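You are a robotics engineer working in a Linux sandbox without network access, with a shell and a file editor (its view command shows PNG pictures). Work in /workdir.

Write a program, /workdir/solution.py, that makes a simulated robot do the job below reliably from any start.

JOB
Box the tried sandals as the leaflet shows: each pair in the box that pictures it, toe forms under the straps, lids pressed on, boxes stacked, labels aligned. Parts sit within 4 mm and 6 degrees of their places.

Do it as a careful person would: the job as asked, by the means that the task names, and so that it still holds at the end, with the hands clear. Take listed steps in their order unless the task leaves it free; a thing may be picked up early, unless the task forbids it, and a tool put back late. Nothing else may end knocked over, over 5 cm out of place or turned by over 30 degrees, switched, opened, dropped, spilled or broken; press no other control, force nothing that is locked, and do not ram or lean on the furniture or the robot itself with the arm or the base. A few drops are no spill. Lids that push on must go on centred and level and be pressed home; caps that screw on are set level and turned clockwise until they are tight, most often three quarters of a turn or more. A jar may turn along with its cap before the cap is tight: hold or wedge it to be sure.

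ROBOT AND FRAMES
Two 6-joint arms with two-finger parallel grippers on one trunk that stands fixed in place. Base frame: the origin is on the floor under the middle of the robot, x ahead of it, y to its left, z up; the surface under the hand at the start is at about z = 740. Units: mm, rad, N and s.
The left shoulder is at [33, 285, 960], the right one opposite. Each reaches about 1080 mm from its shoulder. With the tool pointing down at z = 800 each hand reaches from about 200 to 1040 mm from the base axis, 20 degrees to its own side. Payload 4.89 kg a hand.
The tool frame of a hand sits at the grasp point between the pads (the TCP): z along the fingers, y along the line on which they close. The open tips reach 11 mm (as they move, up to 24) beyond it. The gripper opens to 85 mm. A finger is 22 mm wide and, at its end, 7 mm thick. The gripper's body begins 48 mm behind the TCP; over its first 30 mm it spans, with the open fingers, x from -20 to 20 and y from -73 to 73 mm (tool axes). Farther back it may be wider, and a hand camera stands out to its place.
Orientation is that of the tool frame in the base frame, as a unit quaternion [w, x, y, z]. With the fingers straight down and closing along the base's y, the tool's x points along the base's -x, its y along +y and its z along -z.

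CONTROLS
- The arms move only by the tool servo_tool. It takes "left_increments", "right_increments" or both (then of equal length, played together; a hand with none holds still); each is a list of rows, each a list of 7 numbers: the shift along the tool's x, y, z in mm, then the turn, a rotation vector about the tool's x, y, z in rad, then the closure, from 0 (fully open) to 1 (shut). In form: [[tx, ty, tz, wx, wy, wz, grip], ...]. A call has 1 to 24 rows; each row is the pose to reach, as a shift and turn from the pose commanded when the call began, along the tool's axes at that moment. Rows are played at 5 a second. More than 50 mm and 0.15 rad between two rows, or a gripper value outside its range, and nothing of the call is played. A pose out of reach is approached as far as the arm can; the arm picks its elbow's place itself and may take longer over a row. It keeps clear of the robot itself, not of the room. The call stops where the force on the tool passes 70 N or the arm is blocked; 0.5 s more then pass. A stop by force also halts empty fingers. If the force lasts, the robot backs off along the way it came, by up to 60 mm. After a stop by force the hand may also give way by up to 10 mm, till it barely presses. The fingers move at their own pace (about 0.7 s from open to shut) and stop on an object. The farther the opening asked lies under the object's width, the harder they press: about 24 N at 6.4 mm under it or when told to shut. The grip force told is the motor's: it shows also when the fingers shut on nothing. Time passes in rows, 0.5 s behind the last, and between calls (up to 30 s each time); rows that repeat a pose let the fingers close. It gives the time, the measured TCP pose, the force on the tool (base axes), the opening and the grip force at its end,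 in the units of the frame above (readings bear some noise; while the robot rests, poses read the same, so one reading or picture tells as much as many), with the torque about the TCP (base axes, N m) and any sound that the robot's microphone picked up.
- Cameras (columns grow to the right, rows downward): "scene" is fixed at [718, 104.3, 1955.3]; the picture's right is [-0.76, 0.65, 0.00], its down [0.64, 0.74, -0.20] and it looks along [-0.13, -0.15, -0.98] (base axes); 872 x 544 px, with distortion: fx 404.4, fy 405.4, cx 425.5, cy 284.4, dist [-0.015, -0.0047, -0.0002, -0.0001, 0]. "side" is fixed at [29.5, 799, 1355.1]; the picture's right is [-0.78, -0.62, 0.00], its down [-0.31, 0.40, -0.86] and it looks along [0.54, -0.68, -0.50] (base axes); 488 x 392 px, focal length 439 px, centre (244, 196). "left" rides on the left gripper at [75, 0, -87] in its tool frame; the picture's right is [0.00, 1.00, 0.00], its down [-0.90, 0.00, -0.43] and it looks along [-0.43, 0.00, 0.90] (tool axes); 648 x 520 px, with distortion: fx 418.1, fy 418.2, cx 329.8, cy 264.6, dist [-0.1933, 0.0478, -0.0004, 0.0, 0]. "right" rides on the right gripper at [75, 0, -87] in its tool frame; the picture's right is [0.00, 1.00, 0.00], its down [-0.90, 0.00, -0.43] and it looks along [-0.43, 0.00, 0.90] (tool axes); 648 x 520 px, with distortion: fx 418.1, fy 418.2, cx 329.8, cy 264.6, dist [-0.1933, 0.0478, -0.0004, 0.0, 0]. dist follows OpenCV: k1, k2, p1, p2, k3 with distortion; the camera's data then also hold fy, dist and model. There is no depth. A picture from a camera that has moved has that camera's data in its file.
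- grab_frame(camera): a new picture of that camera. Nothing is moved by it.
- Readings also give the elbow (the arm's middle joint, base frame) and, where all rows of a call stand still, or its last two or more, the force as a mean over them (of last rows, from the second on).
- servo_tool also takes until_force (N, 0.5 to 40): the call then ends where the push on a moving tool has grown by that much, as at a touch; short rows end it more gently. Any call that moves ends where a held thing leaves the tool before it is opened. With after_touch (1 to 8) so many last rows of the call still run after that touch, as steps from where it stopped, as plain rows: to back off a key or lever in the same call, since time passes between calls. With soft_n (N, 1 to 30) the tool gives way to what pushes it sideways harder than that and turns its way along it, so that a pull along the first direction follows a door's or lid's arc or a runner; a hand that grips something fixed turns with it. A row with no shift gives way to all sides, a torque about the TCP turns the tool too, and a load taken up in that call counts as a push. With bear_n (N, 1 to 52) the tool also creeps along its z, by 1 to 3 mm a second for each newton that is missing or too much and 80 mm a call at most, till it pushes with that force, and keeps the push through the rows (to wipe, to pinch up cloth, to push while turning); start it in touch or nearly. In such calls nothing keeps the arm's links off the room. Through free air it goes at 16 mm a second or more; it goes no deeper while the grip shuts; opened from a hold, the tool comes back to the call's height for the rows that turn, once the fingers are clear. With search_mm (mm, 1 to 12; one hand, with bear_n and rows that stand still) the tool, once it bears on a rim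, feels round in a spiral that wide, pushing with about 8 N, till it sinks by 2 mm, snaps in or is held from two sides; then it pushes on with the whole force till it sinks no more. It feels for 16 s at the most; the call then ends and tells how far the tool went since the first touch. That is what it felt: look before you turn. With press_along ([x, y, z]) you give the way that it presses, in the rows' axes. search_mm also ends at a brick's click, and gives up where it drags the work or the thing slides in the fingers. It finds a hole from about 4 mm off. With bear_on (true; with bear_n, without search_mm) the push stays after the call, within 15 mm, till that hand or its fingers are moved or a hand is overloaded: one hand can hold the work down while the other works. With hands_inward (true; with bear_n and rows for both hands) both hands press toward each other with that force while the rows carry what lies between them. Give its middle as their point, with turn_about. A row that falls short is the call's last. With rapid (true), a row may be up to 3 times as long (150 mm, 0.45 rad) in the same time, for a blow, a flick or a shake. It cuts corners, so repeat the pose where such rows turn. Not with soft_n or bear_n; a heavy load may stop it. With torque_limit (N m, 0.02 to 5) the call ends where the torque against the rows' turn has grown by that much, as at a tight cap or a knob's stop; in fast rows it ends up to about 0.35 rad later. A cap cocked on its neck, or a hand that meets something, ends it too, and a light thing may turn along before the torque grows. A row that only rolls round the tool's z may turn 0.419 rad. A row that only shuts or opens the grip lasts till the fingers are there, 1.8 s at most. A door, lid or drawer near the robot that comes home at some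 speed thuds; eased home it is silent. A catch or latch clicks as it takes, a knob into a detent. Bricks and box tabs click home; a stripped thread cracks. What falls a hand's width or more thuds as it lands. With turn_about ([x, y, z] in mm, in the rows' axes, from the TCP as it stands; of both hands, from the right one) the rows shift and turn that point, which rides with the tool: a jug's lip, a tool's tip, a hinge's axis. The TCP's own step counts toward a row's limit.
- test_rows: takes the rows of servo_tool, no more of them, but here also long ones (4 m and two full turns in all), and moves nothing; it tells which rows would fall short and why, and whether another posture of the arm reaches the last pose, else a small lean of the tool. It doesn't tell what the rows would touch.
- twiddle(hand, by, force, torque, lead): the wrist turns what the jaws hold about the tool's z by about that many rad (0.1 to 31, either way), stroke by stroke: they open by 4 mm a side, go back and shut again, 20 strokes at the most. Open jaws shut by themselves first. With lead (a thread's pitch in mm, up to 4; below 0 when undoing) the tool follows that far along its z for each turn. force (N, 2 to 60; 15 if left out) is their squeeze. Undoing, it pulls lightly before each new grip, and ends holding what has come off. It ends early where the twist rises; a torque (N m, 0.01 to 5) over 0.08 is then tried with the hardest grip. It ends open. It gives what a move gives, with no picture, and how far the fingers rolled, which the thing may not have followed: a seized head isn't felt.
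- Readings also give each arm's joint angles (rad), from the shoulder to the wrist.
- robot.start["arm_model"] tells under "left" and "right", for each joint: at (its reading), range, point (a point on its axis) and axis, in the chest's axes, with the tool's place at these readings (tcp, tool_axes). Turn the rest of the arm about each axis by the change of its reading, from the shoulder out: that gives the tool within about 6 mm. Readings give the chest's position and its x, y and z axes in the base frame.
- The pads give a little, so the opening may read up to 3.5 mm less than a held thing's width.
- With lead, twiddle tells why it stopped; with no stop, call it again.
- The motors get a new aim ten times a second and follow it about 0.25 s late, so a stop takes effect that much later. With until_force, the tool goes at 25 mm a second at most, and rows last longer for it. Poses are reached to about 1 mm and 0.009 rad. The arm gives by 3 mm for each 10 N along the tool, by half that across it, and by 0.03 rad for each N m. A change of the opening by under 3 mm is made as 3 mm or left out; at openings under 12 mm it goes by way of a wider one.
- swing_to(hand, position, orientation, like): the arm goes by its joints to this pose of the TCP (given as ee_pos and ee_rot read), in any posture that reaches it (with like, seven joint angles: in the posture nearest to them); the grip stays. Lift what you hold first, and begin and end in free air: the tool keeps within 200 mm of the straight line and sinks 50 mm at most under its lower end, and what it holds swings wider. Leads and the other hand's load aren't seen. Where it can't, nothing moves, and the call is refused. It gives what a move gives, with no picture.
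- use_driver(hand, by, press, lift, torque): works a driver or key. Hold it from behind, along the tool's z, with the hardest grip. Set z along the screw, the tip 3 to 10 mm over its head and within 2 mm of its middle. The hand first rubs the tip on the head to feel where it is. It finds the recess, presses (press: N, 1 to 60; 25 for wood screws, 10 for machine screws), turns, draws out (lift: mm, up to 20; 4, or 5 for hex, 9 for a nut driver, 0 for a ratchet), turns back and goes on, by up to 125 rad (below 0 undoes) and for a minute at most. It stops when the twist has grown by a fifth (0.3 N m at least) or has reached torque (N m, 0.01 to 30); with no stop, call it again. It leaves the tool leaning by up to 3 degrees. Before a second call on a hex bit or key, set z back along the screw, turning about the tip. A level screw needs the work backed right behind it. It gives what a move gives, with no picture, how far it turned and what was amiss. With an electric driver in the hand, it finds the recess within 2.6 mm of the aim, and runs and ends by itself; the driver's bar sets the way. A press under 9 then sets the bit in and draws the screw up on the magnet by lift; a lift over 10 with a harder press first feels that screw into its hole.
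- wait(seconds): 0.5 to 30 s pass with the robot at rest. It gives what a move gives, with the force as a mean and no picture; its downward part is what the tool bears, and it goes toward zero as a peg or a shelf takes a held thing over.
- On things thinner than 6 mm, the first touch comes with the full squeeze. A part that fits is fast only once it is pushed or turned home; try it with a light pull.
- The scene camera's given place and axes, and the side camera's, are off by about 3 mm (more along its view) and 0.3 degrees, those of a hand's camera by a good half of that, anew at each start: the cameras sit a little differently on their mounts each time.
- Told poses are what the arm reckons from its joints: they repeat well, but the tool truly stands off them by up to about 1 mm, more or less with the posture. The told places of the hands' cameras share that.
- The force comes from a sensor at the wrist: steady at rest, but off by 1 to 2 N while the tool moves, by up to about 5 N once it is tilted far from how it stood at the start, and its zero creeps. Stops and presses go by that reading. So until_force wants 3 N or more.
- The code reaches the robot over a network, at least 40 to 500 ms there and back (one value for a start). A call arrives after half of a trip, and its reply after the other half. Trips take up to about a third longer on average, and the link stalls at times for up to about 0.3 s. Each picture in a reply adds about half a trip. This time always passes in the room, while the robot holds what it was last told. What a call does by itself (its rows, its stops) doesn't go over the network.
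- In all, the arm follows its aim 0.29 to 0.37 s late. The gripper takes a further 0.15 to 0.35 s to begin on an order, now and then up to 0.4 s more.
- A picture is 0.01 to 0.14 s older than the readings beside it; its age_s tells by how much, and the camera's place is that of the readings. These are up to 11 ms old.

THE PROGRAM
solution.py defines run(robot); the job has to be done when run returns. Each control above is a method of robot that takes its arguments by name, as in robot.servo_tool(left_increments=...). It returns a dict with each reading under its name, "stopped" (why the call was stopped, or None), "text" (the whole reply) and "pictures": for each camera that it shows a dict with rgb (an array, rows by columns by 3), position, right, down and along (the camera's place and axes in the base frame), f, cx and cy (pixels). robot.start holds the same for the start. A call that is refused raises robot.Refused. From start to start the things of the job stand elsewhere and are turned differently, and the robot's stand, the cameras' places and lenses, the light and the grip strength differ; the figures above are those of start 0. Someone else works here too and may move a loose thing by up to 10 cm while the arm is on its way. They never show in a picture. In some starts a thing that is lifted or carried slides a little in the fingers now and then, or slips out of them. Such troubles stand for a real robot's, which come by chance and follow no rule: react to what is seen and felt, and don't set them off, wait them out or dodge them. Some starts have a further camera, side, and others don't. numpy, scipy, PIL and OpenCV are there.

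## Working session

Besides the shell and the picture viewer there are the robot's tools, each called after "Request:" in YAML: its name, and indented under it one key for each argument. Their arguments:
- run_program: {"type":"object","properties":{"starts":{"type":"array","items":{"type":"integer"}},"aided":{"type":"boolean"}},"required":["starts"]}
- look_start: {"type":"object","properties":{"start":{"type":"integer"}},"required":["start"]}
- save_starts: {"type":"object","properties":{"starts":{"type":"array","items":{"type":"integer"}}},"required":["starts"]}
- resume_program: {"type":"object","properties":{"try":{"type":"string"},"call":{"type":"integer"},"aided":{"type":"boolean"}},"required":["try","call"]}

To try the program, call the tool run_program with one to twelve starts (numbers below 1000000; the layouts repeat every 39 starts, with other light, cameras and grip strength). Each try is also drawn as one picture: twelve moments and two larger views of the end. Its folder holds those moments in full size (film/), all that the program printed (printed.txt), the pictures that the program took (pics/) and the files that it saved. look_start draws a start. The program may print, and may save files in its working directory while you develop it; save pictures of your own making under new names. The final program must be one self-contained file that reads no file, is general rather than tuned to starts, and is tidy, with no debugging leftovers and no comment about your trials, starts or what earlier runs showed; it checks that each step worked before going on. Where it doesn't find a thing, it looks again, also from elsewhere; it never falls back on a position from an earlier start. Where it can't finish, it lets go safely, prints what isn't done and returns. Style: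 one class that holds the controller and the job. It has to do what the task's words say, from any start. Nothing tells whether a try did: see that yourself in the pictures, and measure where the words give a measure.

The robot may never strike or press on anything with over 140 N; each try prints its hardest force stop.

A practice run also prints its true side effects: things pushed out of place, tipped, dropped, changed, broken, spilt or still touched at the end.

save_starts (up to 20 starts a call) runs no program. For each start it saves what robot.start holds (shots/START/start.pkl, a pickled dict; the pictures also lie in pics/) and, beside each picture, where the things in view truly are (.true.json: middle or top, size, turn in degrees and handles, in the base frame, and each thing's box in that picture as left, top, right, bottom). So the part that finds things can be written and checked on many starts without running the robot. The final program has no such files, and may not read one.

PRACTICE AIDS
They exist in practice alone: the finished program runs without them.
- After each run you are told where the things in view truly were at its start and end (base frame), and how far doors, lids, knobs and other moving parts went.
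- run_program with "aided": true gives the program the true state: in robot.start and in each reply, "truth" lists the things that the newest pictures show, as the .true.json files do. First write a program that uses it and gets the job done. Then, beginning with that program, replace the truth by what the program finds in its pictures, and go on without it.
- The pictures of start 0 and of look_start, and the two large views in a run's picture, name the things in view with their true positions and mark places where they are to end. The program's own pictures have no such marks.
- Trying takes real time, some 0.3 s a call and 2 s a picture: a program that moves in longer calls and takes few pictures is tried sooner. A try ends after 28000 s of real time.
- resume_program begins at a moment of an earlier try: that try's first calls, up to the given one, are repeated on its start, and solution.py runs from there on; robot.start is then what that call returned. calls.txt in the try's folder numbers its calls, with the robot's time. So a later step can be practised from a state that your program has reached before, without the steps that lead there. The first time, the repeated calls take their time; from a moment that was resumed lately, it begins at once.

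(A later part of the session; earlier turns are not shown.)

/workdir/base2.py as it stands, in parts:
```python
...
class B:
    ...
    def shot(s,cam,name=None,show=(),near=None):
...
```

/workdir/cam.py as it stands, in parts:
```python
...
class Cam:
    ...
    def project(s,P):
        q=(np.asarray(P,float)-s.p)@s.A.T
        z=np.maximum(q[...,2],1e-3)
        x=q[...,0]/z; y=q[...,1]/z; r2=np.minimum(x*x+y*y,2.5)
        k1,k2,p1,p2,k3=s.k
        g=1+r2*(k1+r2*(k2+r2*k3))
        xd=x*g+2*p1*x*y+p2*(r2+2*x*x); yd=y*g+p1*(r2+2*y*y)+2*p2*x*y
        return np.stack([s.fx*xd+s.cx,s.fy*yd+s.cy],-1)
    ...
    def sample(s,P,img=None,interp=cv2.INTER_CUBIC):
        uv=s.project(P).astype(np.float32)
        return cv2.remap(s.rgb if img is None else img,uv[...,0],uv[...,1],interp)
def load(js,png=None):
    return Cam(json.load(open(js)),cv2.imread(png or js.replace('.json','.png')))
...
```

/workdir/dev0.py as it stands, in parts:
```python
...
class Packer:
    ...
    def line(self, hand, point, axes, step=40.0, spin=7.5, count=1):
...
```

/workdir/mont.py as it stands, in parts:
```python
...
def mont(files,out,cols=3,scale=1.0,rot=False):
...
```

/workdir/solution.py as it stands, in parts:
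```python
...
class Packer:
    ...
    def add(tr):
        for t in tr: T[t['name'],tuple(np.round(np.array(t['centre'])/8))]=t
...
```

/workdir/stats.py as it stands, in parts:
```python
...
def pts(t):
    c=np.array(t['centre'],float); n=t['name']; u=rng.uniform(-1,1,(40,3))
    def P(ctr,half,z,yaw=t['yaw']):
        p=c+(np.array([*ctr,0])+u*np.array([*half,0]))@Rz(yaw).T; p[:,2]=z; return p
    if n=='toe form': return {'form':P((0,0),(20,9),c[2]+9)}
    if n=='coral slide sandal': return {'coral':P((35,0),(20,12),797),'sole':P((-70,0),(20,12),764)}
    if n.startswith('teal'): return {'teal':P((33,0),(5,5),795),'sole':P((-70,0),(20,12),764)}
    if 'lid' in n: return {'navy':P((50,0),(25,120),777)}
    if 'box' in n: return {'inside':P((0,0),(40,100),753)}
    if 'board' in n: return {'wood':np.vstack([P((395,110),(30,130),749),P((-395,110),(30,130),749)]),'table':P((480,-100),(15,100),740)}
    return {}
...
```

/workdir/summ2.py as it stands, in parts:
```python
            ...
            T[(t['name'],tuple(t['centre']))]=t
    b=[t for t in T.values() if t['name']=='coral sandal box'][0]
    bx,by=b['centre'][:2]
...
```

View /workdir/tmp/m.png

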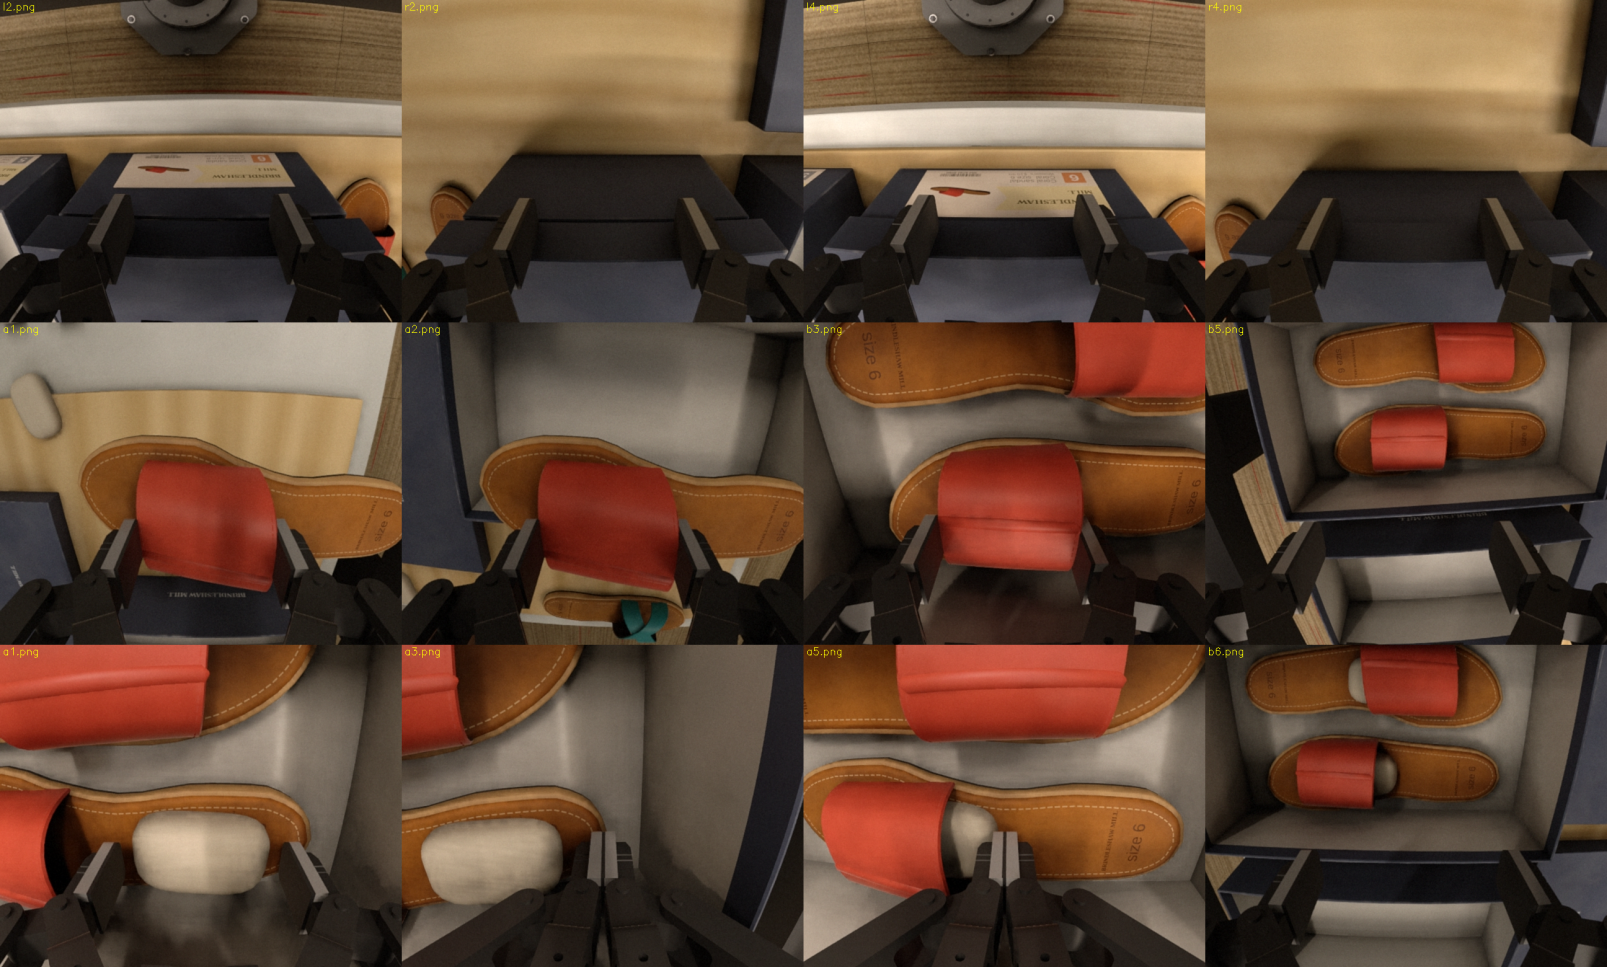

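```bash
cd /workdir; cat > tmp/cs.py <<'E'
import numpy as np,cv2,json,glob
from cam import *
from scipy.spatial.transform import Rotation as Ro
def tone(rgb):
    x=np.log(cv2.GaussianBlur(rgb[:,:,::-1].astype(np.float32),(0,0),0.8)+4)
    return np.dstack([x[...,0]-x[...,1],x[...,2]-x[...,1],x[...,1]])
def patch(f,name,pts):
    d=json.load(open(f)); c=load(f); T=tone(c.rgb); out=[]
    for t in d['truth']:
        if name in t['name']:
            R=Ro.from_euler('z',t['yaw'],degrees=True).as_matrix()
            P=np.array(t['centre'])+np.array(pts)@R.T
            uv=c.project(P); ok=(uv[:,0]>5)&(uv[:,0]<640)&(uv[:,1]>5)&(uv[:,1]<310)
            if ok.mean()>.8: out.append((np.linalg.norm(uv.mean(0)-[330,170]),c.sample(P[ok][None],T,cv2.INTER_LINEAR)[0]))
    return min(out,key=lambda o:o[0])[1] if out else None
g=lambda a,b,c,d,z:[[x,y,z] for x in np.linspace(a,b,15) for y in np.linspace(c,d,9)]
f3=lambda a:'(%5.2f %5.2f %5.2f)'%tuple(a)
for s in (7,19,23,33,4,32,38,10):
  for h in('left','right'):
    D=f'runs/021_start{s}/'
    w=np.median(patch(D+f'box_{h}0.json','coral sandal box',g(-60,60,-110,110,-44)),0)
    so=patch(D+f'cora_{h}0.json','coral slide',g(-80,-20,-14,14,-11))-w
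    co=patch(D+f'cora_{h}0.json','coral slide',g(15,55,-12,12,22))-w
    te=patch(D+f'teal_{h}0.json','teal cross',g(28,38,-4,4,22))-w
    li=patch(D+f'lid_{h}0.json','lid',g(20,70,-120,120,14))-w
    fo=[patch(f,'toe',g(-20,20,-9,9,9))-w for f in sorted(glob.glob(D+f'toe*_{h}0.json'))]
    print(s,h[0],f3(w),'sole',f3(np.median(so,0)),'co',f3(np.median(co,0)),'te',f3(np.median(te,0)),'lid',f3(np.median(li,0)),'fo',*[f3(np.median(x,0)) for x in fo],'sd %.3f'%fo[0][:,1].std())
E
python - < tmp/cs.py
```

```text
7 l (-0.00 -0.07  4.94) sole ( 0.45 -0.80 -0.54) co ( 0.74 -0.13 -0.53) te (-1.21  0.05 -0.24) lid (-0.08  0.19 -0.58) fo ( 0.04 -0.07  0.21) ( 0.04 -0.08  0.17) sd 0.004
7 r ( 0.04 -0.06  4.88) sole ( 0.43 -0.70 -0.40) co ( 0.88 -0.21 -0.66) te (-1.14  0.05 -0.08) lid (-0.08  0.20 -0.66) fo ( 0.03 -0.07  0.23) ( 0.03 -0.07  0.20) sd 0.007
19 l ( 0.03 -0.07  4.93) sole ( 0.45 -0.78 -0.53) co ( 0.82 -0.17 -0.64) te (-0.64  0.05 -0.05) lid (-0.07  0.20 -0.65) fo ( 0.03 -0.07  0.16) ( 0.04 -0.08  0.08) sd 0.003
19 r ( 0.06 -0.08  4.86) sole ( 0.42 -0.67 -0.22) co ( 0.89 -0.21 -0.55) te (-1.08  0.06 -0.04) lid (-0.07  0.20 -0.48) fo ( 0.04 -0.08  0.24) ( 0.03 -0.07  0.29) sd 0.006
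23 l ( 0.07 -0.11  5.12) sole ( 0.48 -0.88 -0.80) co ( 0.74 -0.17 -0.66) te (-1.00  0.05 -0.25) lid (-0.05  0.18 -0.72) fo ( 0.03 -0.07 -0.00) ( 0.03 -0.07  0.06) sd 0.004
23 r ( 0.10 -0.13  4.73) sole ( 0.41 -0.66 -0.25) co ( 0.93 -0.28 -0.65) te (-0.79  0.06  0.07) lid (-0.06  0.19 -0.59) fo ( 0.02 -0.06  0.38) ( 0.03 -0.07  0.20) sd 0.007
33 l ( 0.03 -0.06  5.07) sole ( 0.44 -0.75 -0.52) co ( 0.70 -0.11 -0.49) te (-0.58  0.04 -0.07) lid (-0.07  0.18 -0.61) fo ( 0.03 -0.07  0.11) ( 0.04 -0.07  0.12) sd 0.004
33 r ( 0.04 -0.07  5.06) sole ( 0.42 -0.67 -0.47) co ( 0.79 -0.16 -0.67) te (-1.10  0.06 -0.16) lid (-0.07  0.19 -0.60) fo ( 0.03 -0.07  0.09) ( 0.03 -0.06  0.18) sd 0.005
4 l ( 0.05 -0.08  5.25) sole ( 0.44 -0.76 -0.59) co ( 0.71 -0.12 -0.54) te (-1.03  0.04 -0.20) lid (-0.06  0.17 -0.59) fo ( 0.03 -0.06  0.09) ( 0.03 -0.07  0.08) sd 0.003
4 r ( 0.07 -0.11  4.95) sole ( 0.43 -0.73 -0.30) co ( 0.76 -0.15 -0.43) te (-1.22  0.05 -0.14) lid (-0.06  0.19 -0.58) fo ( 0.03 -0.06  0.31) ( 0.03 -0.06  0.31) sd 0.004
32 l ( 0.05 -0.05  4.80) sole ( 0.46 -0.79 -0.53) co ( 0.71 -0.10 -0.41) te (-0.56  0.05 -0.13) lid (-0.08  0.21 -0.65) fo ( 0.04 -0.08  0.11) ( 0.04 -0.08  0.15) sd 0.006
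32 r ( 0.04 -0.01  4.77) sole ( 0.46 -0.71 -0.35) co ( 0.92 -0.19 -0.52) te (-1.24  0.06 -0.06) lid (-0.08  0.23 -0.62) fo ( 0.03 -0.07  0.37) ( 0.04 -0.07  0.30) sd 0.005
38 l ( 0.02 -0.06  5.02) sole ( 0.44 -0.78 -0.49) co ( 0.72 -0.12 -0.42) te (-0.66  0.04 -0.11) lid (-0.07  0.17 -0.51) fo ( 0.04 -0.07  0.18) ( 0.04 -0.07  0.12) sd 0.004
38 r ( 0.01 -0.07  5.03) sole ( 0.41 -0.62 -0.17) co ( 0.71 -0.12 -0.22) te (-1.20  0.05 -0.14) lid (-0.07  0.18 -0.58) fo ( 0.03 -0.06  0.23) ( 0.03 -0.06  0.17) sd 0.006
10 l ( 0.03 -0.08  5.03) sole ( 0.45 -0.78 -0.64) co ( 0.77 -0.15 -0.63) te (-0.91  0.05 -0.21) lid (-0.07  0.19 -0.59) fo ( 0.04 -0.08  0.06) ( 0.04 -0.08  0.09) sd 0.005
10 r ( 0.06 -0.09  5.16) sole ( 0.41 -0.61 -0.41) co ( 0.88 -0.24 -0.77) te (-1.04  0.05 -0.25) lid (-0.07  0.18 -0.51) fo ( 0.03 -0.07  0.16) ( 0.03 -0.06  0.27) sd 0.007
```

```bash
cd /workdir; cat > per.py <<'E'
from types import SimpleNamespace

import cv2
import numpy as np
from scipy.spatial.transform import Rotation

HANDS = ('left', 'right')
SIDE = {'left': 1, 'right': -1}
DOWN = np.diag([-1.0, 1.0, -1.0])
CAMERA = np.array([75.0, 0.0, -87.0])


def vec(*values):
    return np.array(values, float)


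def turn(yaw=0.0, pitch=0.0, roll=0.0):
    return Rotation.from_euler('ZYX', [yaw, pitch, roll], degrees=True).as_matrix()


def wrap(angle, period=360.0):
    return (angle + period / 2) % period - period / 2


def world(pose, points):
    return np.asarray(points, float) @ turn(*pose[3:]).T + pose[:3]


def ramp(values, low, high):
    return np.clip((values - low) / (high - low), 0, 1)


def rectangle(length, width, z):
    return vec((1, 1, 1), (-1, 1, 1), (-1, -1, 1), (1, -1, 1)) * (length / 2, width / 2, z)


def oval(length, width, z, power=3.0):
    angles = np.linspace(0, 2 * np.pi, 48, endpoint=False)
    circle = np.column_stack([np.cos(angles), np.sin(angles), 0 * angles])
    return np.sign(circle) * np.abs(circle) ** (2 / power) * (length / 2, width / 2, 0) + (0, 0, z)


def tip_length(opening):
    return np.sqrt(57.5 ** 2 - (opening / 2 - 5.5) ** 2) - 33


COLOURS = {
    'navy': lambda u, v, g: np.maximum(ramp(v, 0.05, 0.12), ramp(-g, 0.9, 1.3) * ramp(v, -0.16, -0.08)) * ramp(u, -0.4, -0.25) * ramp(-u, -0.25, -0.15),
    'sole': lambda u, v, g: ramp(u, 0.22, 0.32) * ramp(-v - u, -0.1, 0.05),
    'coral': lambda u, v, g: ramp(u, 0.35, 0.5) * ramp(u + v, 0.1, 0.3),
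    'teal': lambda u, v, g: ramp(-u, 0.2, 0.35),
    'beige': lambda u, v, g: ramp(u / 2 - v, 0.03, 0.06) * ramp(v - u / 2, -0.24, -0.16) * ramp(g, -1.1, -0.7),
}


def colour(name, tone):
    return COLOURS[name](*np.moveaxis(tone, -1, 0))


class Packer:
    def __init__(self):
        self.mount = {hand: np.zeros(6) for hand in HANDS}
        self.white = {hand: vec(0.04, -0.07, 5.0) for hand in HANDS}

    def develop(self, hand, shot):
        left, _, right = np.linalg.svd(vec(shot['right'], shot['down'], shot['along']))
        red, green, blue = np.log(cv2.GaussianBlur(shot['rgb'].astype(np.float32), (0, 0), 0.7) + 4).transpose(2, 0, 1)
        view = SimpleNamespace(hand=hand, origin=vec(*shot['position']), axes=left @ right,
                               focal=vec(shot['f'], shot.get('fy', shot['f'])), centre=vec(shot['cx'], shot['cy']),
                               lens=shot.get('dist', [0] * 5), tone=np.dstack([red - green, blue - green, green]))
        point, axes = self.pose(hand)
        opening = self.state[hand + '_width']
        gap, tip = opening / 2, tip_length(opening)
        hidden = np.zeros(green.shape, np.uint8)
        for side in (1, -1):
            pad = [(x, y, z) for x in (-13, 13) for y, z in ((gap - 2, tip + 2), (gap + 9, tip + 2), (gap - 2, tip - 42), (gap + 20, tip - 40))]
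            link = [(x, y, z) for x in (-16, 16) for y, z in ((gap - 2, tip - 36), (gap + 30, tip - 36), (72, -62), (gap / 2, -62))]
            for corners in (pad, link):
                pixels = self.project(view, point + (vec(*corners) * (1, side, 1)) @ axes.T)
                cv2.fillConvexPoly(hidden, cv2.convexHull(np.clip(pixels, -3000, 3000).astype(np.int32)), 1)
        view.tone[hidden > 0] = np.nan
        return view

    def rays(self, view, points):
        mount = self.mount[view.hand]
        local = world(mount, (points - view.origin) @ view.axes.T)
        return local[..., :2] / np.maximum(local[..., 2:], 1)

    def project(self, view, points):
        rays = self.rays(view, points)
        k1, k2, p1, p2, k3 = view.lens
        square = np.minimum((rays ** 2).sum(-1, keepdims=True), 2.0)
        bent = rays * (1 + square * (k1 + square * (k2 + square * k3)) + 2 * rays @ vec([p2], [p1])) + square * (p2, p1)
        return bent * view.focal + view.centre

    def sample(self, view, pixels):
        maps = pixels.reshape(len(pixels), -1, 2).astype(np.float32)
        tone = cv2.remap(view.tone, maps, None, cv2.INTER_LINEAR, borderValue=(np.nan,) * 3)
        return tone.reshape(*pixels.shape[:-1], 3) - self.white[view.hand]

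    @staticmethod
    def evidence(cue, tone):
        """Strength of a cue along profiles that run from inside an outline outward; 1 is just enough."""
        def at(shift):
            return tone[:, 4 + shift:tone.shape[1] - 4 + shift]
        step = at(1) - at(-1)
        lighter = np.exp(at(1)[..., 2]) - np.exp(at(-1)[..., 2])
        if cue == 'outside':
            return lighter / 0.06 * colour('navy', at(-2)) * (1 - colour('navy', at(3)))
        if cue == 'lining':
            return -lighter / 0.06 * colour('navy', at(2)) * (1 - colour('navy', at(-3)))
        if cue == 'stitch':
            blue = np.exp(tone[..., 1] + tone[..., 2])
            ridge = 2 * blue[:, 4:-4] / (blue[:, 2:-6] + blue[:, 6:-2]) - 1
            return ridge / 0.06 * colour('sole', at(-4)) * colour('sole', (at(3) + at(4)) / 2)
        strap = np.maximum(colour('coral', at(4)), colour('teal', at(4)))
        if cue == 'footbed':
            return -step[..., 0] / 0.05 * colour('sole', at(-3)) * (1 - colour('sole', at(4))) * (1 - strap)
        step = (at(1) + at(2) - at(-1) - at(-2)) / 2
        return (np.abs(step[..., 0] / 2 - step[..., 1]) / 0.035 * colour('beige', at(-4))
                * (1 - colour('beige', at(4))) * (1 - strap))

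    def trace(self, view, cue, corners, pose, reach):
        """Points of a modelled outline, their normals in the picture, where it shows them, and how many are in view."""
        if cue in ('outside', 'form'):
            corners = corners[cv2.convexHull(self.rays(view, world(pose, corners)).astype(np.float32), returnPoints=False)[:, 0]]
        loop = np.vstack([corners, corners[:1]])
        run = np.concatenate([[0], np.cumsum(np.linalg.norm(np.diff(loop, axis=0), axis=1))])
        marks = np.linspace(0, run[-1], int(np.clip(run[-1] / 3, 60, 240)), endpoint=False)
        points, ahead = (np.column_stack([np.interp(marks + lead, run, axis) for axis in loop.T]) for lead in (0, 0.3))
        pixels = self.project(view, world(pose, points))
        along = self.project(view, world(pose, ahead)) - pixels
        along /= np.linalg.norm(along, axis=1, keepdims=True) + 1e-9
        normals = along[:, ::-1] * (1, -1) * np.sign(cv2.contourArea(pixels.astype(np.float32), oriented=True))
        offsets = np.arange(-reach - 5, reach + 6)
        grid = (pixels[:, None, None] + offsets[:, None, None] * normals[:, None, None]
                + np.arange(-3, 4)[:, None] * along[:, None, None])
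        strength = self.evidence(cue, self.sample(view, grid).mean(2))
        in_view = np.isfinite(strength[:, reach + 1]).sum()
        strength = np.nan_to_num(strength)
        best = 1 + np.argmax(strength[:, 1:-1] / (1 + (offsets[5:-5] / reach) ** 2), axis=1)
        before, peak, after = (strength[np.arange(len(best)), best + k] for k in (-1, 0, 1))
        found = (peak > 1) & (peak >= before) & (peak >= after)
        shift = best - reach - 1 + (after - before) / np.maximum(4 * peak - 2 * before - 2 * after, 1e-6)
        return points[found], normals[found], (pixels + shift[:, None] * normals)[found], in_view

    def fit(self, shape, guess, views, slack, calibrate=False):
        """Pose that lays a shape's outlines on the pictures, and the share of them that the pictures bear out."""
        hand = views[0].hand
        start = np.concatenate([guess, self.mount[hand]] if calibrate else [guess])
        stiffness = np.diag(1 / vec(*slack, 2, 2, 2, 0.25, 0.25, 0.25)[:len(start)] ** 2)
        values = start.copy()

        def errors(values):
            if calibrate:
                self.mount[hand] = values[6:]
            return np.concatenate([((self.project(view, world(values[:6], points)) - seen) * normals).sum(1)
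                                   for view, points, normals, seen, _ in matches])

        for reach in (20, 14, 9, 6, 4, 3, 3):
            edges = shape.rough if reach > 5 else shape.fine
            matches = [(view, *self.trace(view, cue, corners, values[:6], reach)) for view in views for cue, corners in edges]
            for scale in (reach / 3, reach / 6):
                error = errors(values)
                slopes = np.column_stack([errors(values + 0.01 * unit) - error for unit in np.eye(len(values))]) / 0.01
                weighted = slopes.T * 0.25 / (1 + (error / scale) ** 2)
                values = values - np.linalg.solve(weighted @ slopes + stiffness, weighted @ error + stiffness @ (values - start))
        self.debug = (matches, errors(values))
        return values[:6], np.sum(np.abs(errors(values)) < 1.2) / max(sum(match[-1] for match in matches), 30)
E
cat > ds.py <<'E'
import json,glob,cv2,numpy as np
from scipy.spatial.transform import Rotation
STARTS=(7,19,23,33,4,32,38,10)
def view(b,f):
    d=json.load(open(f+'.json')); d['rgb']=cv2.imread(f+'.png')[:,:,::-1].copy(); h=d['cam']
    b.state=d['state']
    def pose(hand):
        w,x,y,z=b.state[hand+'_ee_rot']; return np.array(b.state[hand+'_ee_pos']),Rotation.from_quat([x,y,z,w]).as_matrix()
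    b.pose=pose
    v=b.develop(h,d); v.rgb=d['rgb']; v.truth=d['truth']; v.name=f; return v
def draw(b,views,out='tmp/m.png',cols=3,scale=1,crop=False):
    from mont import mont
    ims=[]
    for v in views:
        im=v.rgb[:,:,::-1].copy(); im[np.isnan(v.tone[...,0])]//=2; im[np.isnan(v.tone[...,0]),1]+=50
        k=0; m,e=b.debug
        for vv,p,n,s,_ in m:
            ee=e[k:k+len(p)]; k+=len(p)
            if vv is v:
                for q,x in zip(s,ee): cv2.circle(im,(int(q[0]*16),int(q[1]*16)),12,(0,255,0) if abs(x)<1.2 else (0,0,255),-1,cv2.LINE_AA,4)
        ims.append(im)
    if out: mont(ims,out,cols,scale)
    return ims
E
cat > tmp/t1.py <<'E'
from per import *
import ds,time
np.set_printoptions(precision=2,suppress=True,linewidth=200)
edges=[('outside',np.vstack([rectangle(300,174,0),rectangle(300,174,96)])),('lining',rectangle(296,170,84))]
BOX=SimpleNamespace(rough=edges,fine=edges)
for s in ds.STARTS:
  b=Packer()
  for h in HANDS:
    V=[ds.view(b,f'runs/021_start{s}/box_{h}{k}') for k in range(4)]
    t=[t for t in V[0].truth if t['name']=='coral sandal box'][0]; g=vec(*t['centre'][:2],749,0,0,0)
    b.white[h]=b.white[h]+np.nanmedian(b.sample(V[0],b.project(V[0],g[:3]+np.random.uniform(-1,1,(300,1,3))*(100,50,0))),(0,1))
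    t0=time.time(); p,q=b.fit(BOX,g+(4,-4,0,1,0,0),V,(20,20,2,5,.2,.2),True)
    m,e=b.debug; k=0; med=[]
    for x in m: med.append(np.median(e[k:k+len(x[1])])); k+=len(x[1])
    print(s,h[0],p-g,'%.2f'%q,b.mount[h],np.array(med),'%.1f'%(time.time()-t0))
ds.draw(b,V,cols=2)
E
python - < tmp/t1.py
```

```text
7 l [-0.46 -0.45 -2.27 -0.29  0.03  0.01] 0.59 [ 0.29 -1.21  1.95  0.03  0.12  0.06] [ 1.53  0.05  0.74  0.08  0.08 -0.05 -0.53 -0.1 ] 0.3
7 r [ 0.52  0.44 -2.57 -0.27  0.01 -0.06] 0.59 [-0.09  1.31  3.43  0.04 -0.03  0.1 ] [ 1.63  0.03  1.75  0.04  0.09  0.05 -0.14 -0.05] 0.3
19 l [ 0.27  0.15 -3.    0.08  0.   -0.06] 0.59 [0.04 1.48 4.03 0.04 0.02 0.26] [ 1.81  0.09  0.53  0.02  0.03  0.07  0.16 -0.23] 0.3
19 r [-0.27 -0.42 -0.97 -0.17  0.    0.04] 0.55 [ 0.75 -1.65  0.3   0.07  0.09 -0.01] [ 1.92  0.06  1.8  -0.05 -0.32  0.07  0.17  0.07] 0.3
23 l [-1.08  0.27 -2.08 -0.14  0.15 -0.1 ] 0.53 [-0.42 -0.55  2.03 -0.05 -0.04  0.33] [ 1.34 -0.08  1.38  0.12  0.07  0.03 -0.02 -0.11] 0.3
23 r [ 0.56 -0.18 -1.62  0.1   0.02 -0.03] 0.56 [-1.04 -0.25  1.71 -0.09 -0.17  0.02] [ 1.64 -0.02  1.84  0.16 -0.08 -0.02 -0.18 -0.03] 0.3
33 l [-0.16  0.5  -1.66  0.03 -0.02  0.03] 0.59 [ 1.21 -1.32  1.25  0.05  0.21  0.23] [ 1.45 -0.05  0.8  -0.    0.35  0.05  0.06 -0.07] 0.3
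33 r [ 0.07  0.99 -0.36  0.26  0.07  0.05] 0.56 [ 0.96  0.17  0.47  0.01 -0.09 -0.06] [ 1.86 -0.03  1.46  0.01  0.86 -0.03 -0.08  0.03] 0.3
4 l [-0.51 -0.17 -2.35  0.11  0.07  0.  ] 0.60 [-0.06 -0.72  2.35  0.05 -0.05  0.17] [ 1.81  0.04  1.11 -0.01  0.25 -0.14  0.48 -0.02] 0.3
4 r [ 1.71 -0.29  0.16  0.05  0.08  0.02] 0.58 [-0.25 -1.8  -1.02  0.02  0.16  0.24] [ 1.77 -0.04  1.16  0.1   0.18 -0.02 -0.67 -0.03] 0.3
32 l [ 0.47 -0.53 -1.38 -0.04 -0.06 -0.04] 0.59 [ 0.48 -0.2   1.4   0.07  0.04  0.04] [ 0.45  0.19  0.42  0.1   0.11  0.07 -0.26 -0.2 ] 0.3
32 r [ 0.92 -1.26 -2.45  0.15 -0.04  0.01] 0.60 [ 0.15  0.25  2.79  0.06 -0.06  0.1 ] [ 1.77  0.16  0.48  0.01 -0.15  0.21 -0.15 -0.14] 0.3
38 l [ 0.47 -0.51 -2.01 -0.05 -0.05 -0.06] 0.57 [-0.77  1.06  2.75  0.05 -0.04  0.01] [ 1.94  0.05  1.11 -0.03  0.04 -0.09 -0.01 -0.13] 0.3
38 r [ 0.82 -2.   -2.23 -0.14  0.04 -0.06] 0.56 [ 0.34 -1.19  1.9   0.    0.05  0.08] [ 1.3   0.07  1.15  0.02  0.71 -0.17 -0.24 -0.01] 0.3
10 l [ 0.34 -0.06 -0.15  0.19 -0.06 -0.04] 0.59 [-1.04 -2.75 -1.1   0.03 -0.16  0.08] [ 2.09  0.06  0.43 -0.03 -0.03 -0.1   0.32 -0.01] 0.3
10 r [ 1.51 -0.03 -2.16  0.08 -0.02 -0.02] 0.61 [-0.73 -0.52  2.14 -0.   -0.06  0.06] [ 1.96  0.04  0.92 -0.06  0.13 -0.03 -0.43  0.01] 0.3
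```

View /workdir/tmp/m.png

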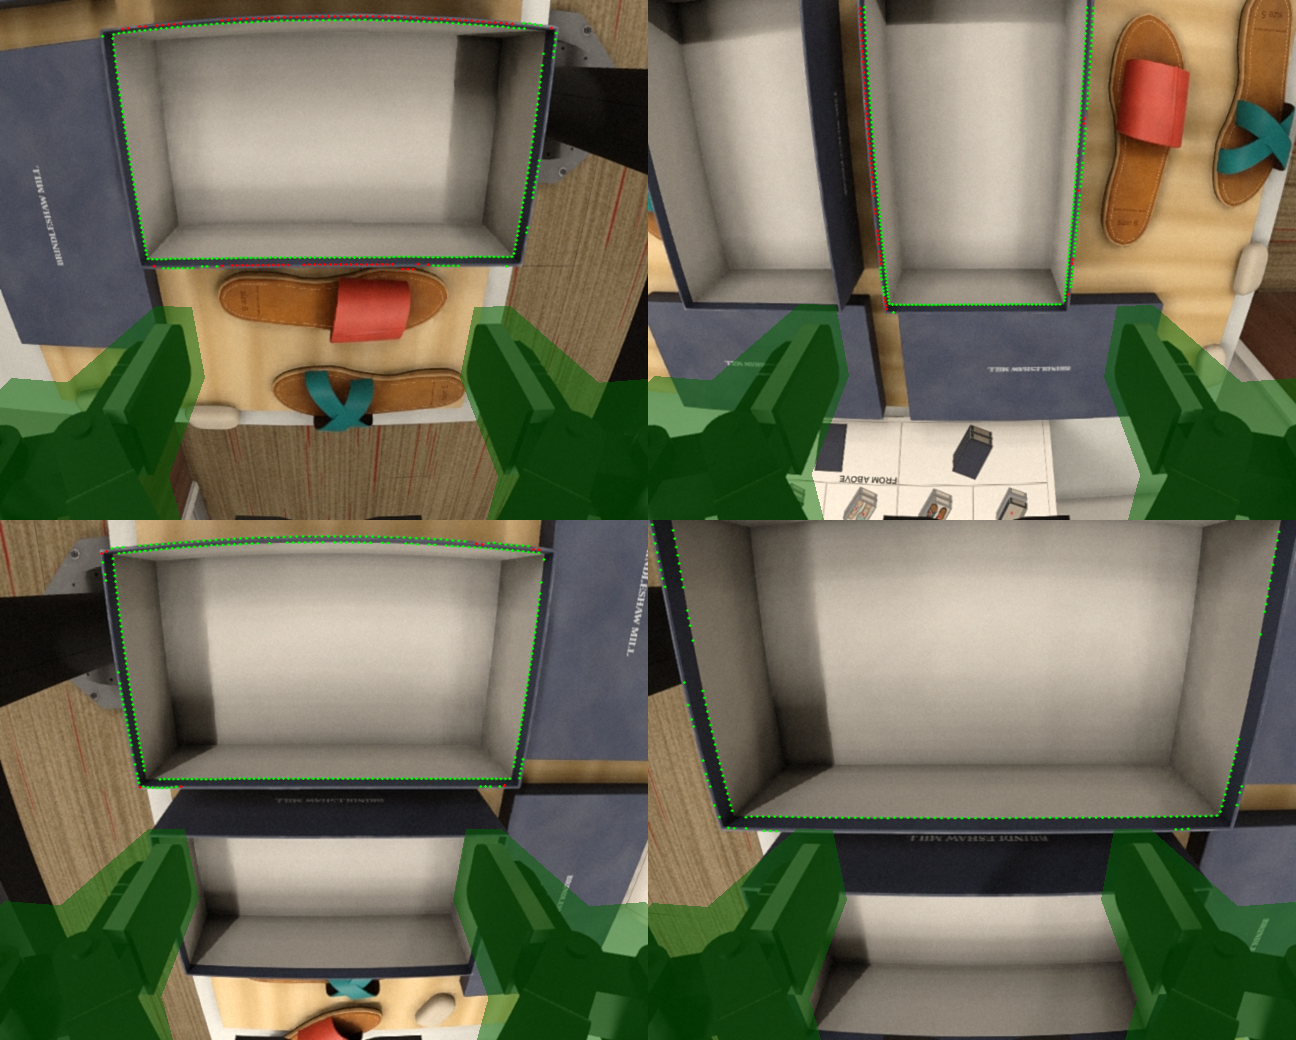

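```bash
cd /workdir; cat > tmp/t2.py <<'E'
from per import *
import ds,time,pickle
np.set_printoptions(precision=2,suppress=True,linewidth=200)
data=[]
for s in ds.STARTS:
  b=Packer()
  for h in HANDS:
    V=[ds.view(b,f'runs/021_start{s}/box_{h}{k}') for k in range(4)]
    t=[t for t in V[0].truth if t['name']=='coral sandal box'][0]; g=vec(*t['centre'][:2],749,0,0,0)
    b.white[h]=b.white[h]+np.nanmedian(b.sample(V[0],b.project(V[0],g[:3]+np.random.uniform(-1,1,(300,1,3))*(100,50,0))),(0,1))
    data.append((s,h,b,V,g))
def ev(L,W,Z,show=False):
    e=[('lining',rectangle(L,W,Z))]; BOX=SimpleNamespace(rough=e,fine=e); R=[];M=[];P=[]
    for s,h,b,V,g in data:
        b.mount[h]=np.zeros(6)
        p,q=b.fit(BOX,g,V,(20,20,.2,5,.05,.05),True); er=b.debug[1]; R.append(np.sqrt(np.mean(np.minimum(er**2,.5)))); M.append(b.mount[h]); P.append(p-g)
        if show: print(s,h[0],p-g,'%.2f %.3f'%(q,R[-1]),b.mount[h])
    print(L,W,Z,'rms %.4f'%np.mean(R),np.mean(M,0),np.std(M,0),np.mean(P,0)[:2],np.std(P,0)[:2])
for L,W in((296,170),(295,169),(297,171),(296,169),(295,170),(294,168)): ev(L,W,84)
E
python - < tmp/t2.py
```

```text
296 170 84 rms 0.2733 [ 0.07 -1.38  2.88  0.02 -0.01  0.07] [0.67 0.96 2.1  0.03 0.11 0.1 ] [ 0.27 -0.24] [0.73 0.69]
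295 169 84 rms 0.1859 [ 0.13 -1.35  1.74  0.03 -0.02  0.02] [0.7  0.94 2.12 0.04 0.12 0.11] [ 0.27 -0.27] [0.72 0.68]
297 171 84 rms 0.4200 [ 0.   -1.44  4.03  0.02  0.    0.1 ] [0.68 0.94 2.1  0.03 0.09 0.09] [ 0.26 -0.17] [0.73 0.68]
296 169 84 rms 0.2704 [ 0.11 -1.29  2.34  0.01 -0.01  0.06] [0.66 0.91 2.1  0.04 0.11 0.1 ] [ 0.26 -0.33] [0.73 0.68]
295 170 84 rms 0.4192 [ 0.08 -1.35  2.25  0.01 -0.01  0.03] [0.71 0.96 2.08 0.02 0.1  0.09] [ 0.31 -0.15] [0.72 0.68]
294 168 84 rms 0.2796 [ 0.07 -1.25  0.55  0.01 -0.   -0.02] [0.68 0.91 2.1  0.04 0.11 0.1 ] [ 0.26 -0.3 ] [0.73 0.68]
```

```bash
cd /workdir; sed -i '$d' tmp/t2.py; cp tmp/t2.py tmp/t2h.py; cat >> tmp/t2.py <<'E'
for L,W in((295,168.8),(295.4,169.2),(294.6,168.6),(295.2,169),(296,169.5),(294.2,168.4)): ev(L,W,82)
ev(295.2,169,82,True)
E
python - < tmp/t2.py
```

```text
295 168.8 82 rms 0.2035 [ 0.11 -0.5  -0.15  0.02 -0.01  0.01] [0.69 0.93 2.11 0.04 0.12 0.1 ] [ 0.27 -0.3 ] [0.73 0.68]
295.4 169.2 82 rms 0.1844 [ 0.14 -0.51  0.32  0.03 -0.02  0.03] [0.7  0.94 2.13 0.04 0.12 0.1 ] [ 0.27 -0.28] [0.72 0.68]
294.6 168.6 82 rms 0.2070 [ 0.1  -0.5  -0.51  0.02 -0.01 -0.  ] [0.66 0.94 2.11 0.04 0.12 0.11] [ 0.27 -0.29] [0.73 0.68]
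295.2 169 82 rms 0.1890 [ 0.12 -0.51  0.08  0.02 -0.02  0.02] [0.7  0.94 2.12 0.04 0.12 0.1 ] [ 0.27 -0.29] [0.73 0.68]
296 169.5 82 rms 0.1906 [ 0.11 -0.5   0.85  0.02 -0.01  0.06] [0.68 0.94 2.13 0.04 0.12 0.1 ] [ 0.27 -0.28] [0.72 0.68]
294.2 168.4 82 rms 0.2160 [ 0.09 -0.51 -0.87  0.02 -0.01 -0.02] [0.66 0.93 2.11 0.04 0.12 0.11] [ 0.27 -0.29] [0.73 0.68]
7 l [-0.57 -0.53 -0.01 -0.35  0.    0.  ] 0.96 0.177 [-0.07 -1.5   0.86 -0.01  0.19 -0.04]
7 r [ 0.47  0.43 -0.02 -0.27 -0.   -0.  ] 0.95 0.181 [ 0.15  1.07  2.65  0.04 -0.06  0.04]
19 l [ 0.23  0.15 -0.03  0.04 -0.   -0.01] 0.97 0.203 [0.11 0.86 3.68 0.03 0.02 0.18]
19 r [-0.24 -0.63  0.01 -0.19 -0.   -0.  ] 0.95 0.160 [ 0.56 -1.33 -1.68  0.06  0.12 -0.07]
23 l [-1.13  0.25 -0.01 -0.07  0.01 -0.  ] 0.96 0.199 [ 0.45 -0.64  0.6  -0.05 -0.18  0.25]
23 r [ 0.54 -0.31 -0.    0.13  0.   -0.  ] 0.98 0.157 [-0.92 -0.31  0.21 -0.06 -0.2  -0.07]
33 l [-0.25  0.46 -0.    0.03 -0.    0.  ] 0.94 0.220 [ 1.4  -1.4  -0.46  0.05  0.18  0.13]
33 r [ 0.13  0.88  0.02  0.25  0.   -0.  ] 0.96 0.201 [ 1.3   0.78 -2.21 -0.01 -0.13 -0.13]
4 l [-0.7  -0.18 -0.01  0.11  0.   -0.  ] 0.94 0.232 [ 0.62 -0.84  1.2   0.02 -0.13  0.11]
4 r [ 1.66 -0.44  0.03  0.05  0.    0.  ] 0.98 0.159 [-0.06 -1.19 -4.14  0.01  0.13  0.13]
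32 l [ 0.42 -0.52  0.   -0.07 -0.01 -0.01] 0.97 0.180 [ 0.41 -0.11 -0.51  0.06  0.05 -0.06]
32 r [ 1.   -1.39 -0.02  0.11 -0.01 -0.  ] 0.93 0.192 [-0.21 -0.16  2.1   0.07 -0.01  0.02]
38 l [ 0.28 -0.52 -0.01 -0.04 -0.01 -0.  ] 0.97 0.188 [-0.75  0.78  1.31  0.08 -0.04 -0.1 ]
38 r [ 0.69 -2.02 -0.01 -0.13  0.   -0.  ] 0.95 0.218 [ 0.57 -1.4   0.69  0.02  0.03 -0.  ]
10 l [ 0.29 -0.14  0.03  0.17 -0.01 -0.  ] 0.97 0.182 [-1.13 -2.05 -3.98  0.03 -0.13  0.  ]
10 r [ 1.49 -0.09 -0.01  0.09 -0.   -0.  ] 0.98 0.175 [-0.51 -0.65  0.98  0.01 -0.08 -0.01]
295.2 169 82 rms 0.1890 [ 0.12 -0.51  0.08  0.02 -0.02  0.02] [0.7  0.94 2.12 0.04 0.12 0.1 ] [ 0.27 -0.29] [0.73 0.68]
```

```bash
cd /workdir; cat >> per.py <<'E'
E
python - <<'E'
s=open('/workdir/per.py').read()
s=s.replace("import Rotation\n","import Rotation\nfrom scipy.interpolate import CubicSpline\n",1)
s=s.replace("((gap - 2, tip - 36), (gap + 30, tip - 36), (72, -62), (gap / 2, -62))]","((gap - 2, tip - 40), (gap + 22, tip - 40), (66, -66), (gap / 2, -66))]").replace("for x in (-16, 16)","for x in (-14, 14)").replace("for x in (-13, 13) for y, z in ((gap - 2, tip + 2), (gap + 9, tip + 2), (gap - 2, tip - 42), (gap + 20, tip - 40))","for x in (-12, 12) for y, z in ((gap - 2, tip + 2), (gap + 9, tip + 2), (gap - 2, tip - 42), (gap + 14, tip - 42))")
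open('/workdir/per.py','w').write(s)
E
cat > cal.py <<'E'
from per import *
import ds,pickle,os
np.set_printoptions(precision=2,suppress=True,linewidth=200)
def calibrated(s):
    b=Packer(); e=[('lining',rectangle(295.4,169.2,82))]; BOX=SimpleNamespace(rough=e,fine=e); b.bias={}
    for h in HANDS:
        V=[ds.view(b,f'runs/021_start{s}/box_{h}{k}') for k in range(4)]
        t=[t for t in V[0].truth if t['name']=='coral sandal box'][0]; g=vec(*t['centre'][:2],749,0,0,0)
        b.white[h]=b.white[h]+np.nanmedian(b.sample(V[0],b.project(V[0],g[:3]+np.random.uniform(-1,1,(300,1,3))*(100,50,0))),(0,1))
        p,q=b.fit(BOX,g,V,(20,20,.2,5,.05,.05),True); b.bias[h]=(p-g)[:3]
    return b
E
cat > tmp/t3.py <<'E'
from cal import *
def closed(P,n=120):
    P=np.vstack([P,P[:1]]); r=np.r_[0,np.cumsum(np.linalg.norm(np.diff(P,axis=0),axis=1))]
    return CubicSpline(r,P,bc_type='periodic')(np.linspace(0,r[-1],n,endpoint=False))
def nrm(P):
    t=np.roll(P,-1,0)-np.roll(P,1,0); t[:,2:]=0; t/=np.linalg.norm(t,axis=1,keepdims=True); n=t.copy(); n[:,0],n[:,1]=t[:,1],-t[:,0]
    return n*np.sign(cv2.contourArea(P[:,:2].astype(np.float32),oriented=True))
O=vec((-115.7,-2),(-111,9),(-100,19),(-85,24),(-40,27),(0,31),(45,36),(75,31),(97,20),(110,5),(114.3,-10),(110,-22),(100,-30),(70,-37),(45,-37),(22,-31),(0,-25),(-18,-22),(-55,-25),(-90,-25),(-105,-19),(-113,-11))
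O=closed(O); O=np.c_[O,np.interp(O[:,0],(-45,-15,10,40),(15,13,12,11.5))]
S0=O-4.5*nrm(O)
B={s:calibrated(s) for s in ds.STARTS}
res={}
for col,sc in(('cora',1),('teal',.965)):
    S=S0*(sc,sc,1); items=[]
    for s,b in B.items():
        for h in HANDS:
            V=[ds.view(b,f'runs/021_start{s}/{col}_{h}{k}') for k in range(2)]
            c=V[0].origin; t=min([t for t in V[0].truth if t['name'].startswith(col) and 'box' not in t['name']],key=lambda t:np.linalg.norm(vec(*t['centre'])-c))
            foot=1 if (h=='right')==(col=='cora') else -1
            if t['tilt']==0: items.append([b,V,foot,vec(*t['centre'][:2],749,t['yaw'],0,0)+np.r_[b.bias[h],0,0,0]])
    for it in range(6):
        N=nrm(S); A=np.zeros((len(S),2,2)); r=np.zeros((len(S),2)); D=[]; Q=[]
        for b,V,foot,g in items:
            m=(1,foot,1); sh=SimpleNamespace(rough=[('footbed',(S+4.5*N)*m)],fine=[('stitch',S*m)])
            p,q=b.fit(sh,g,V,(5,5,.15,3,.05,.05)); Q.append(q)
            d=p-g; d[:3]=turn(g[3]).T@d[:3]; d[1]*=foot; d[3]*=foot; D.append(d)
            for v,pts,n,seen,_ in b.debug[0]:
                k=np.linalg.norm(pts[:,None]*m-S,axis=2).argmin(1)
                f=lambda P:((b.project(v,world(p,P))-seen)*n).sum(1)
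                e=f(pts); J=np.c_[f(pts+N[k]*m)-e,f(pts+(0,0,1))-e]; w=1/(1+(e/(1.5 if it<2 else .6))**2)
                for dk,ww in((-1,.5),(0,1),(1,.5)):
                    np.add.at(A,(k+dk)%len(S),(ww*w)[:,None,None]*J[:,:,None]*J[:,None]); np.add.at(r,(k+dk)%len(S),-(ww*w*e)[:,None]*J)
        u=np.linalg.solve(A+np.diag([2,1e4 if it<2 else 8]),r[...,None])[...,0]
        D=np.array(D); dm=np.median(D,0)
        S=S+N*u[:,:1]+np.c_[0*u,u[:,1]]; S=world(vec(dm[0],dm[1],0,dm[3],0,0),S)
        print(col,len(items),'q %.2f min %.2f'%(np.mean(Q),min(Q)),dm,D.std(0),np.abs(u).max(0))
    res[col]=S,A[:,0,0]
pickle.dump(res,open('tmp/stitch.pkl','wb'))
im=np.full((800,1300,3),255,np.uint8)
for j,(col,(S,W)) in enumerate(res.items()):
    for P,w in zip(S*(1 if j==0 else vec(239/230,239/230,1)),W):
        c=(0,0,255) if j==0 else (160,120,0)
        cv2.circle(im,(int(650+P[0]*5),int(220-P[1]*5)),3 if w>15 else 1,c,-1); cv2.circle(im,(int(650+P[0]*5),int(900-P[2]*25)),3 if w>15 else 1,c,-1)
for z in range(10,18): cv2.line(im,(0,900-z*25),(1300,900-z*25),(200,200,200)); cv2.putText(im,str(z),(0,900-z*25),0,.5,0)
cv2.imwrite('tmp/m.png',im)
E
python - < tmp/t3.py
```

```text
cora 10 q 0.43 min 0.36 [ 0.16  1.13  0.02 -0.01 -0.    0.  ] [0.38 0.38 0.   0.11 0.   0.  ] [1.69 0.  ]
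cora 10 q 0.66 min 0.58 [-0.11  0.07  0.05 -0.03  0.    0.  ] [0.17 0.43 0.02 0.12 0.   0.  ] [0.73 0.  ]
cora 10 q 0.68 min 0.61 [ 0.01 -0.    0.04 -0.01  0.    0.  ] [0.16 0.43 0.02 0.12 0.   0.  ] [0.16 0.22]
cora 10 q 0.69 min 0.61 [-0.   -0.    0.03 -0.    0.    0.  ] [0.16 0.42 0.03 0.11 0.   0.  ] [0.14 0.16]
cora 10 q 0.69 min 0.63 [ 0.   -0.01  0.03  0.    0.    0.  ] [0.15 0.41 0.03 0.11 0.   0.  ] [0.11 0.13]
cora 10 q 0.69 min 0.64 [ 0.   -0.01  0.02  0.    0.    0.  ] [0.15 0.39 0.03 0.11 0.   0.  ] [0.1  0.11]
teal 16 q 0.46 min 0.44 [ 0.18  0.9   0.02  0.08 -0.   -0.  ] [0.47 0.19 0.   0.25 0.   0.  ] [1.66 0.  ]
teal 16 q 0.69 min 0.68 [-0.06  0.1   0.05 -0.03  0.   -0.  ] [0.25 0.27 0.02 0.26 0.   0.  ] [0.59 0.  ]
teal 16 q 0.71 min 0.67 [ 0.02  0.03  0.04 -0.    0.   -0.  ] [0.23 0.29 0.03 0.25 0.   0.  ] [0.12 0.19]
teal 16 q 0.71 min 0.69 [ 0.   -0.    0.03 -0.01  0.    0.  ] [0.23 0.29 0.03 0.24 0.   0.  ] [0.07 0.12]
teal 16 q 0.71 min 0.69 [ 0.01 -0.01  0.03 -0.01  0.    0.  ] [0.23 0.28 0.03 0.24 0.   0.  ] [0.06 0.11]
teal 16 q 0.71 min 0.69 [ 0.   -0.01  0.02 -0.    0.    0.  ] [0.22 0.28 0.03 0.23 0.   0.  ] [0.06 0.1 ]
```

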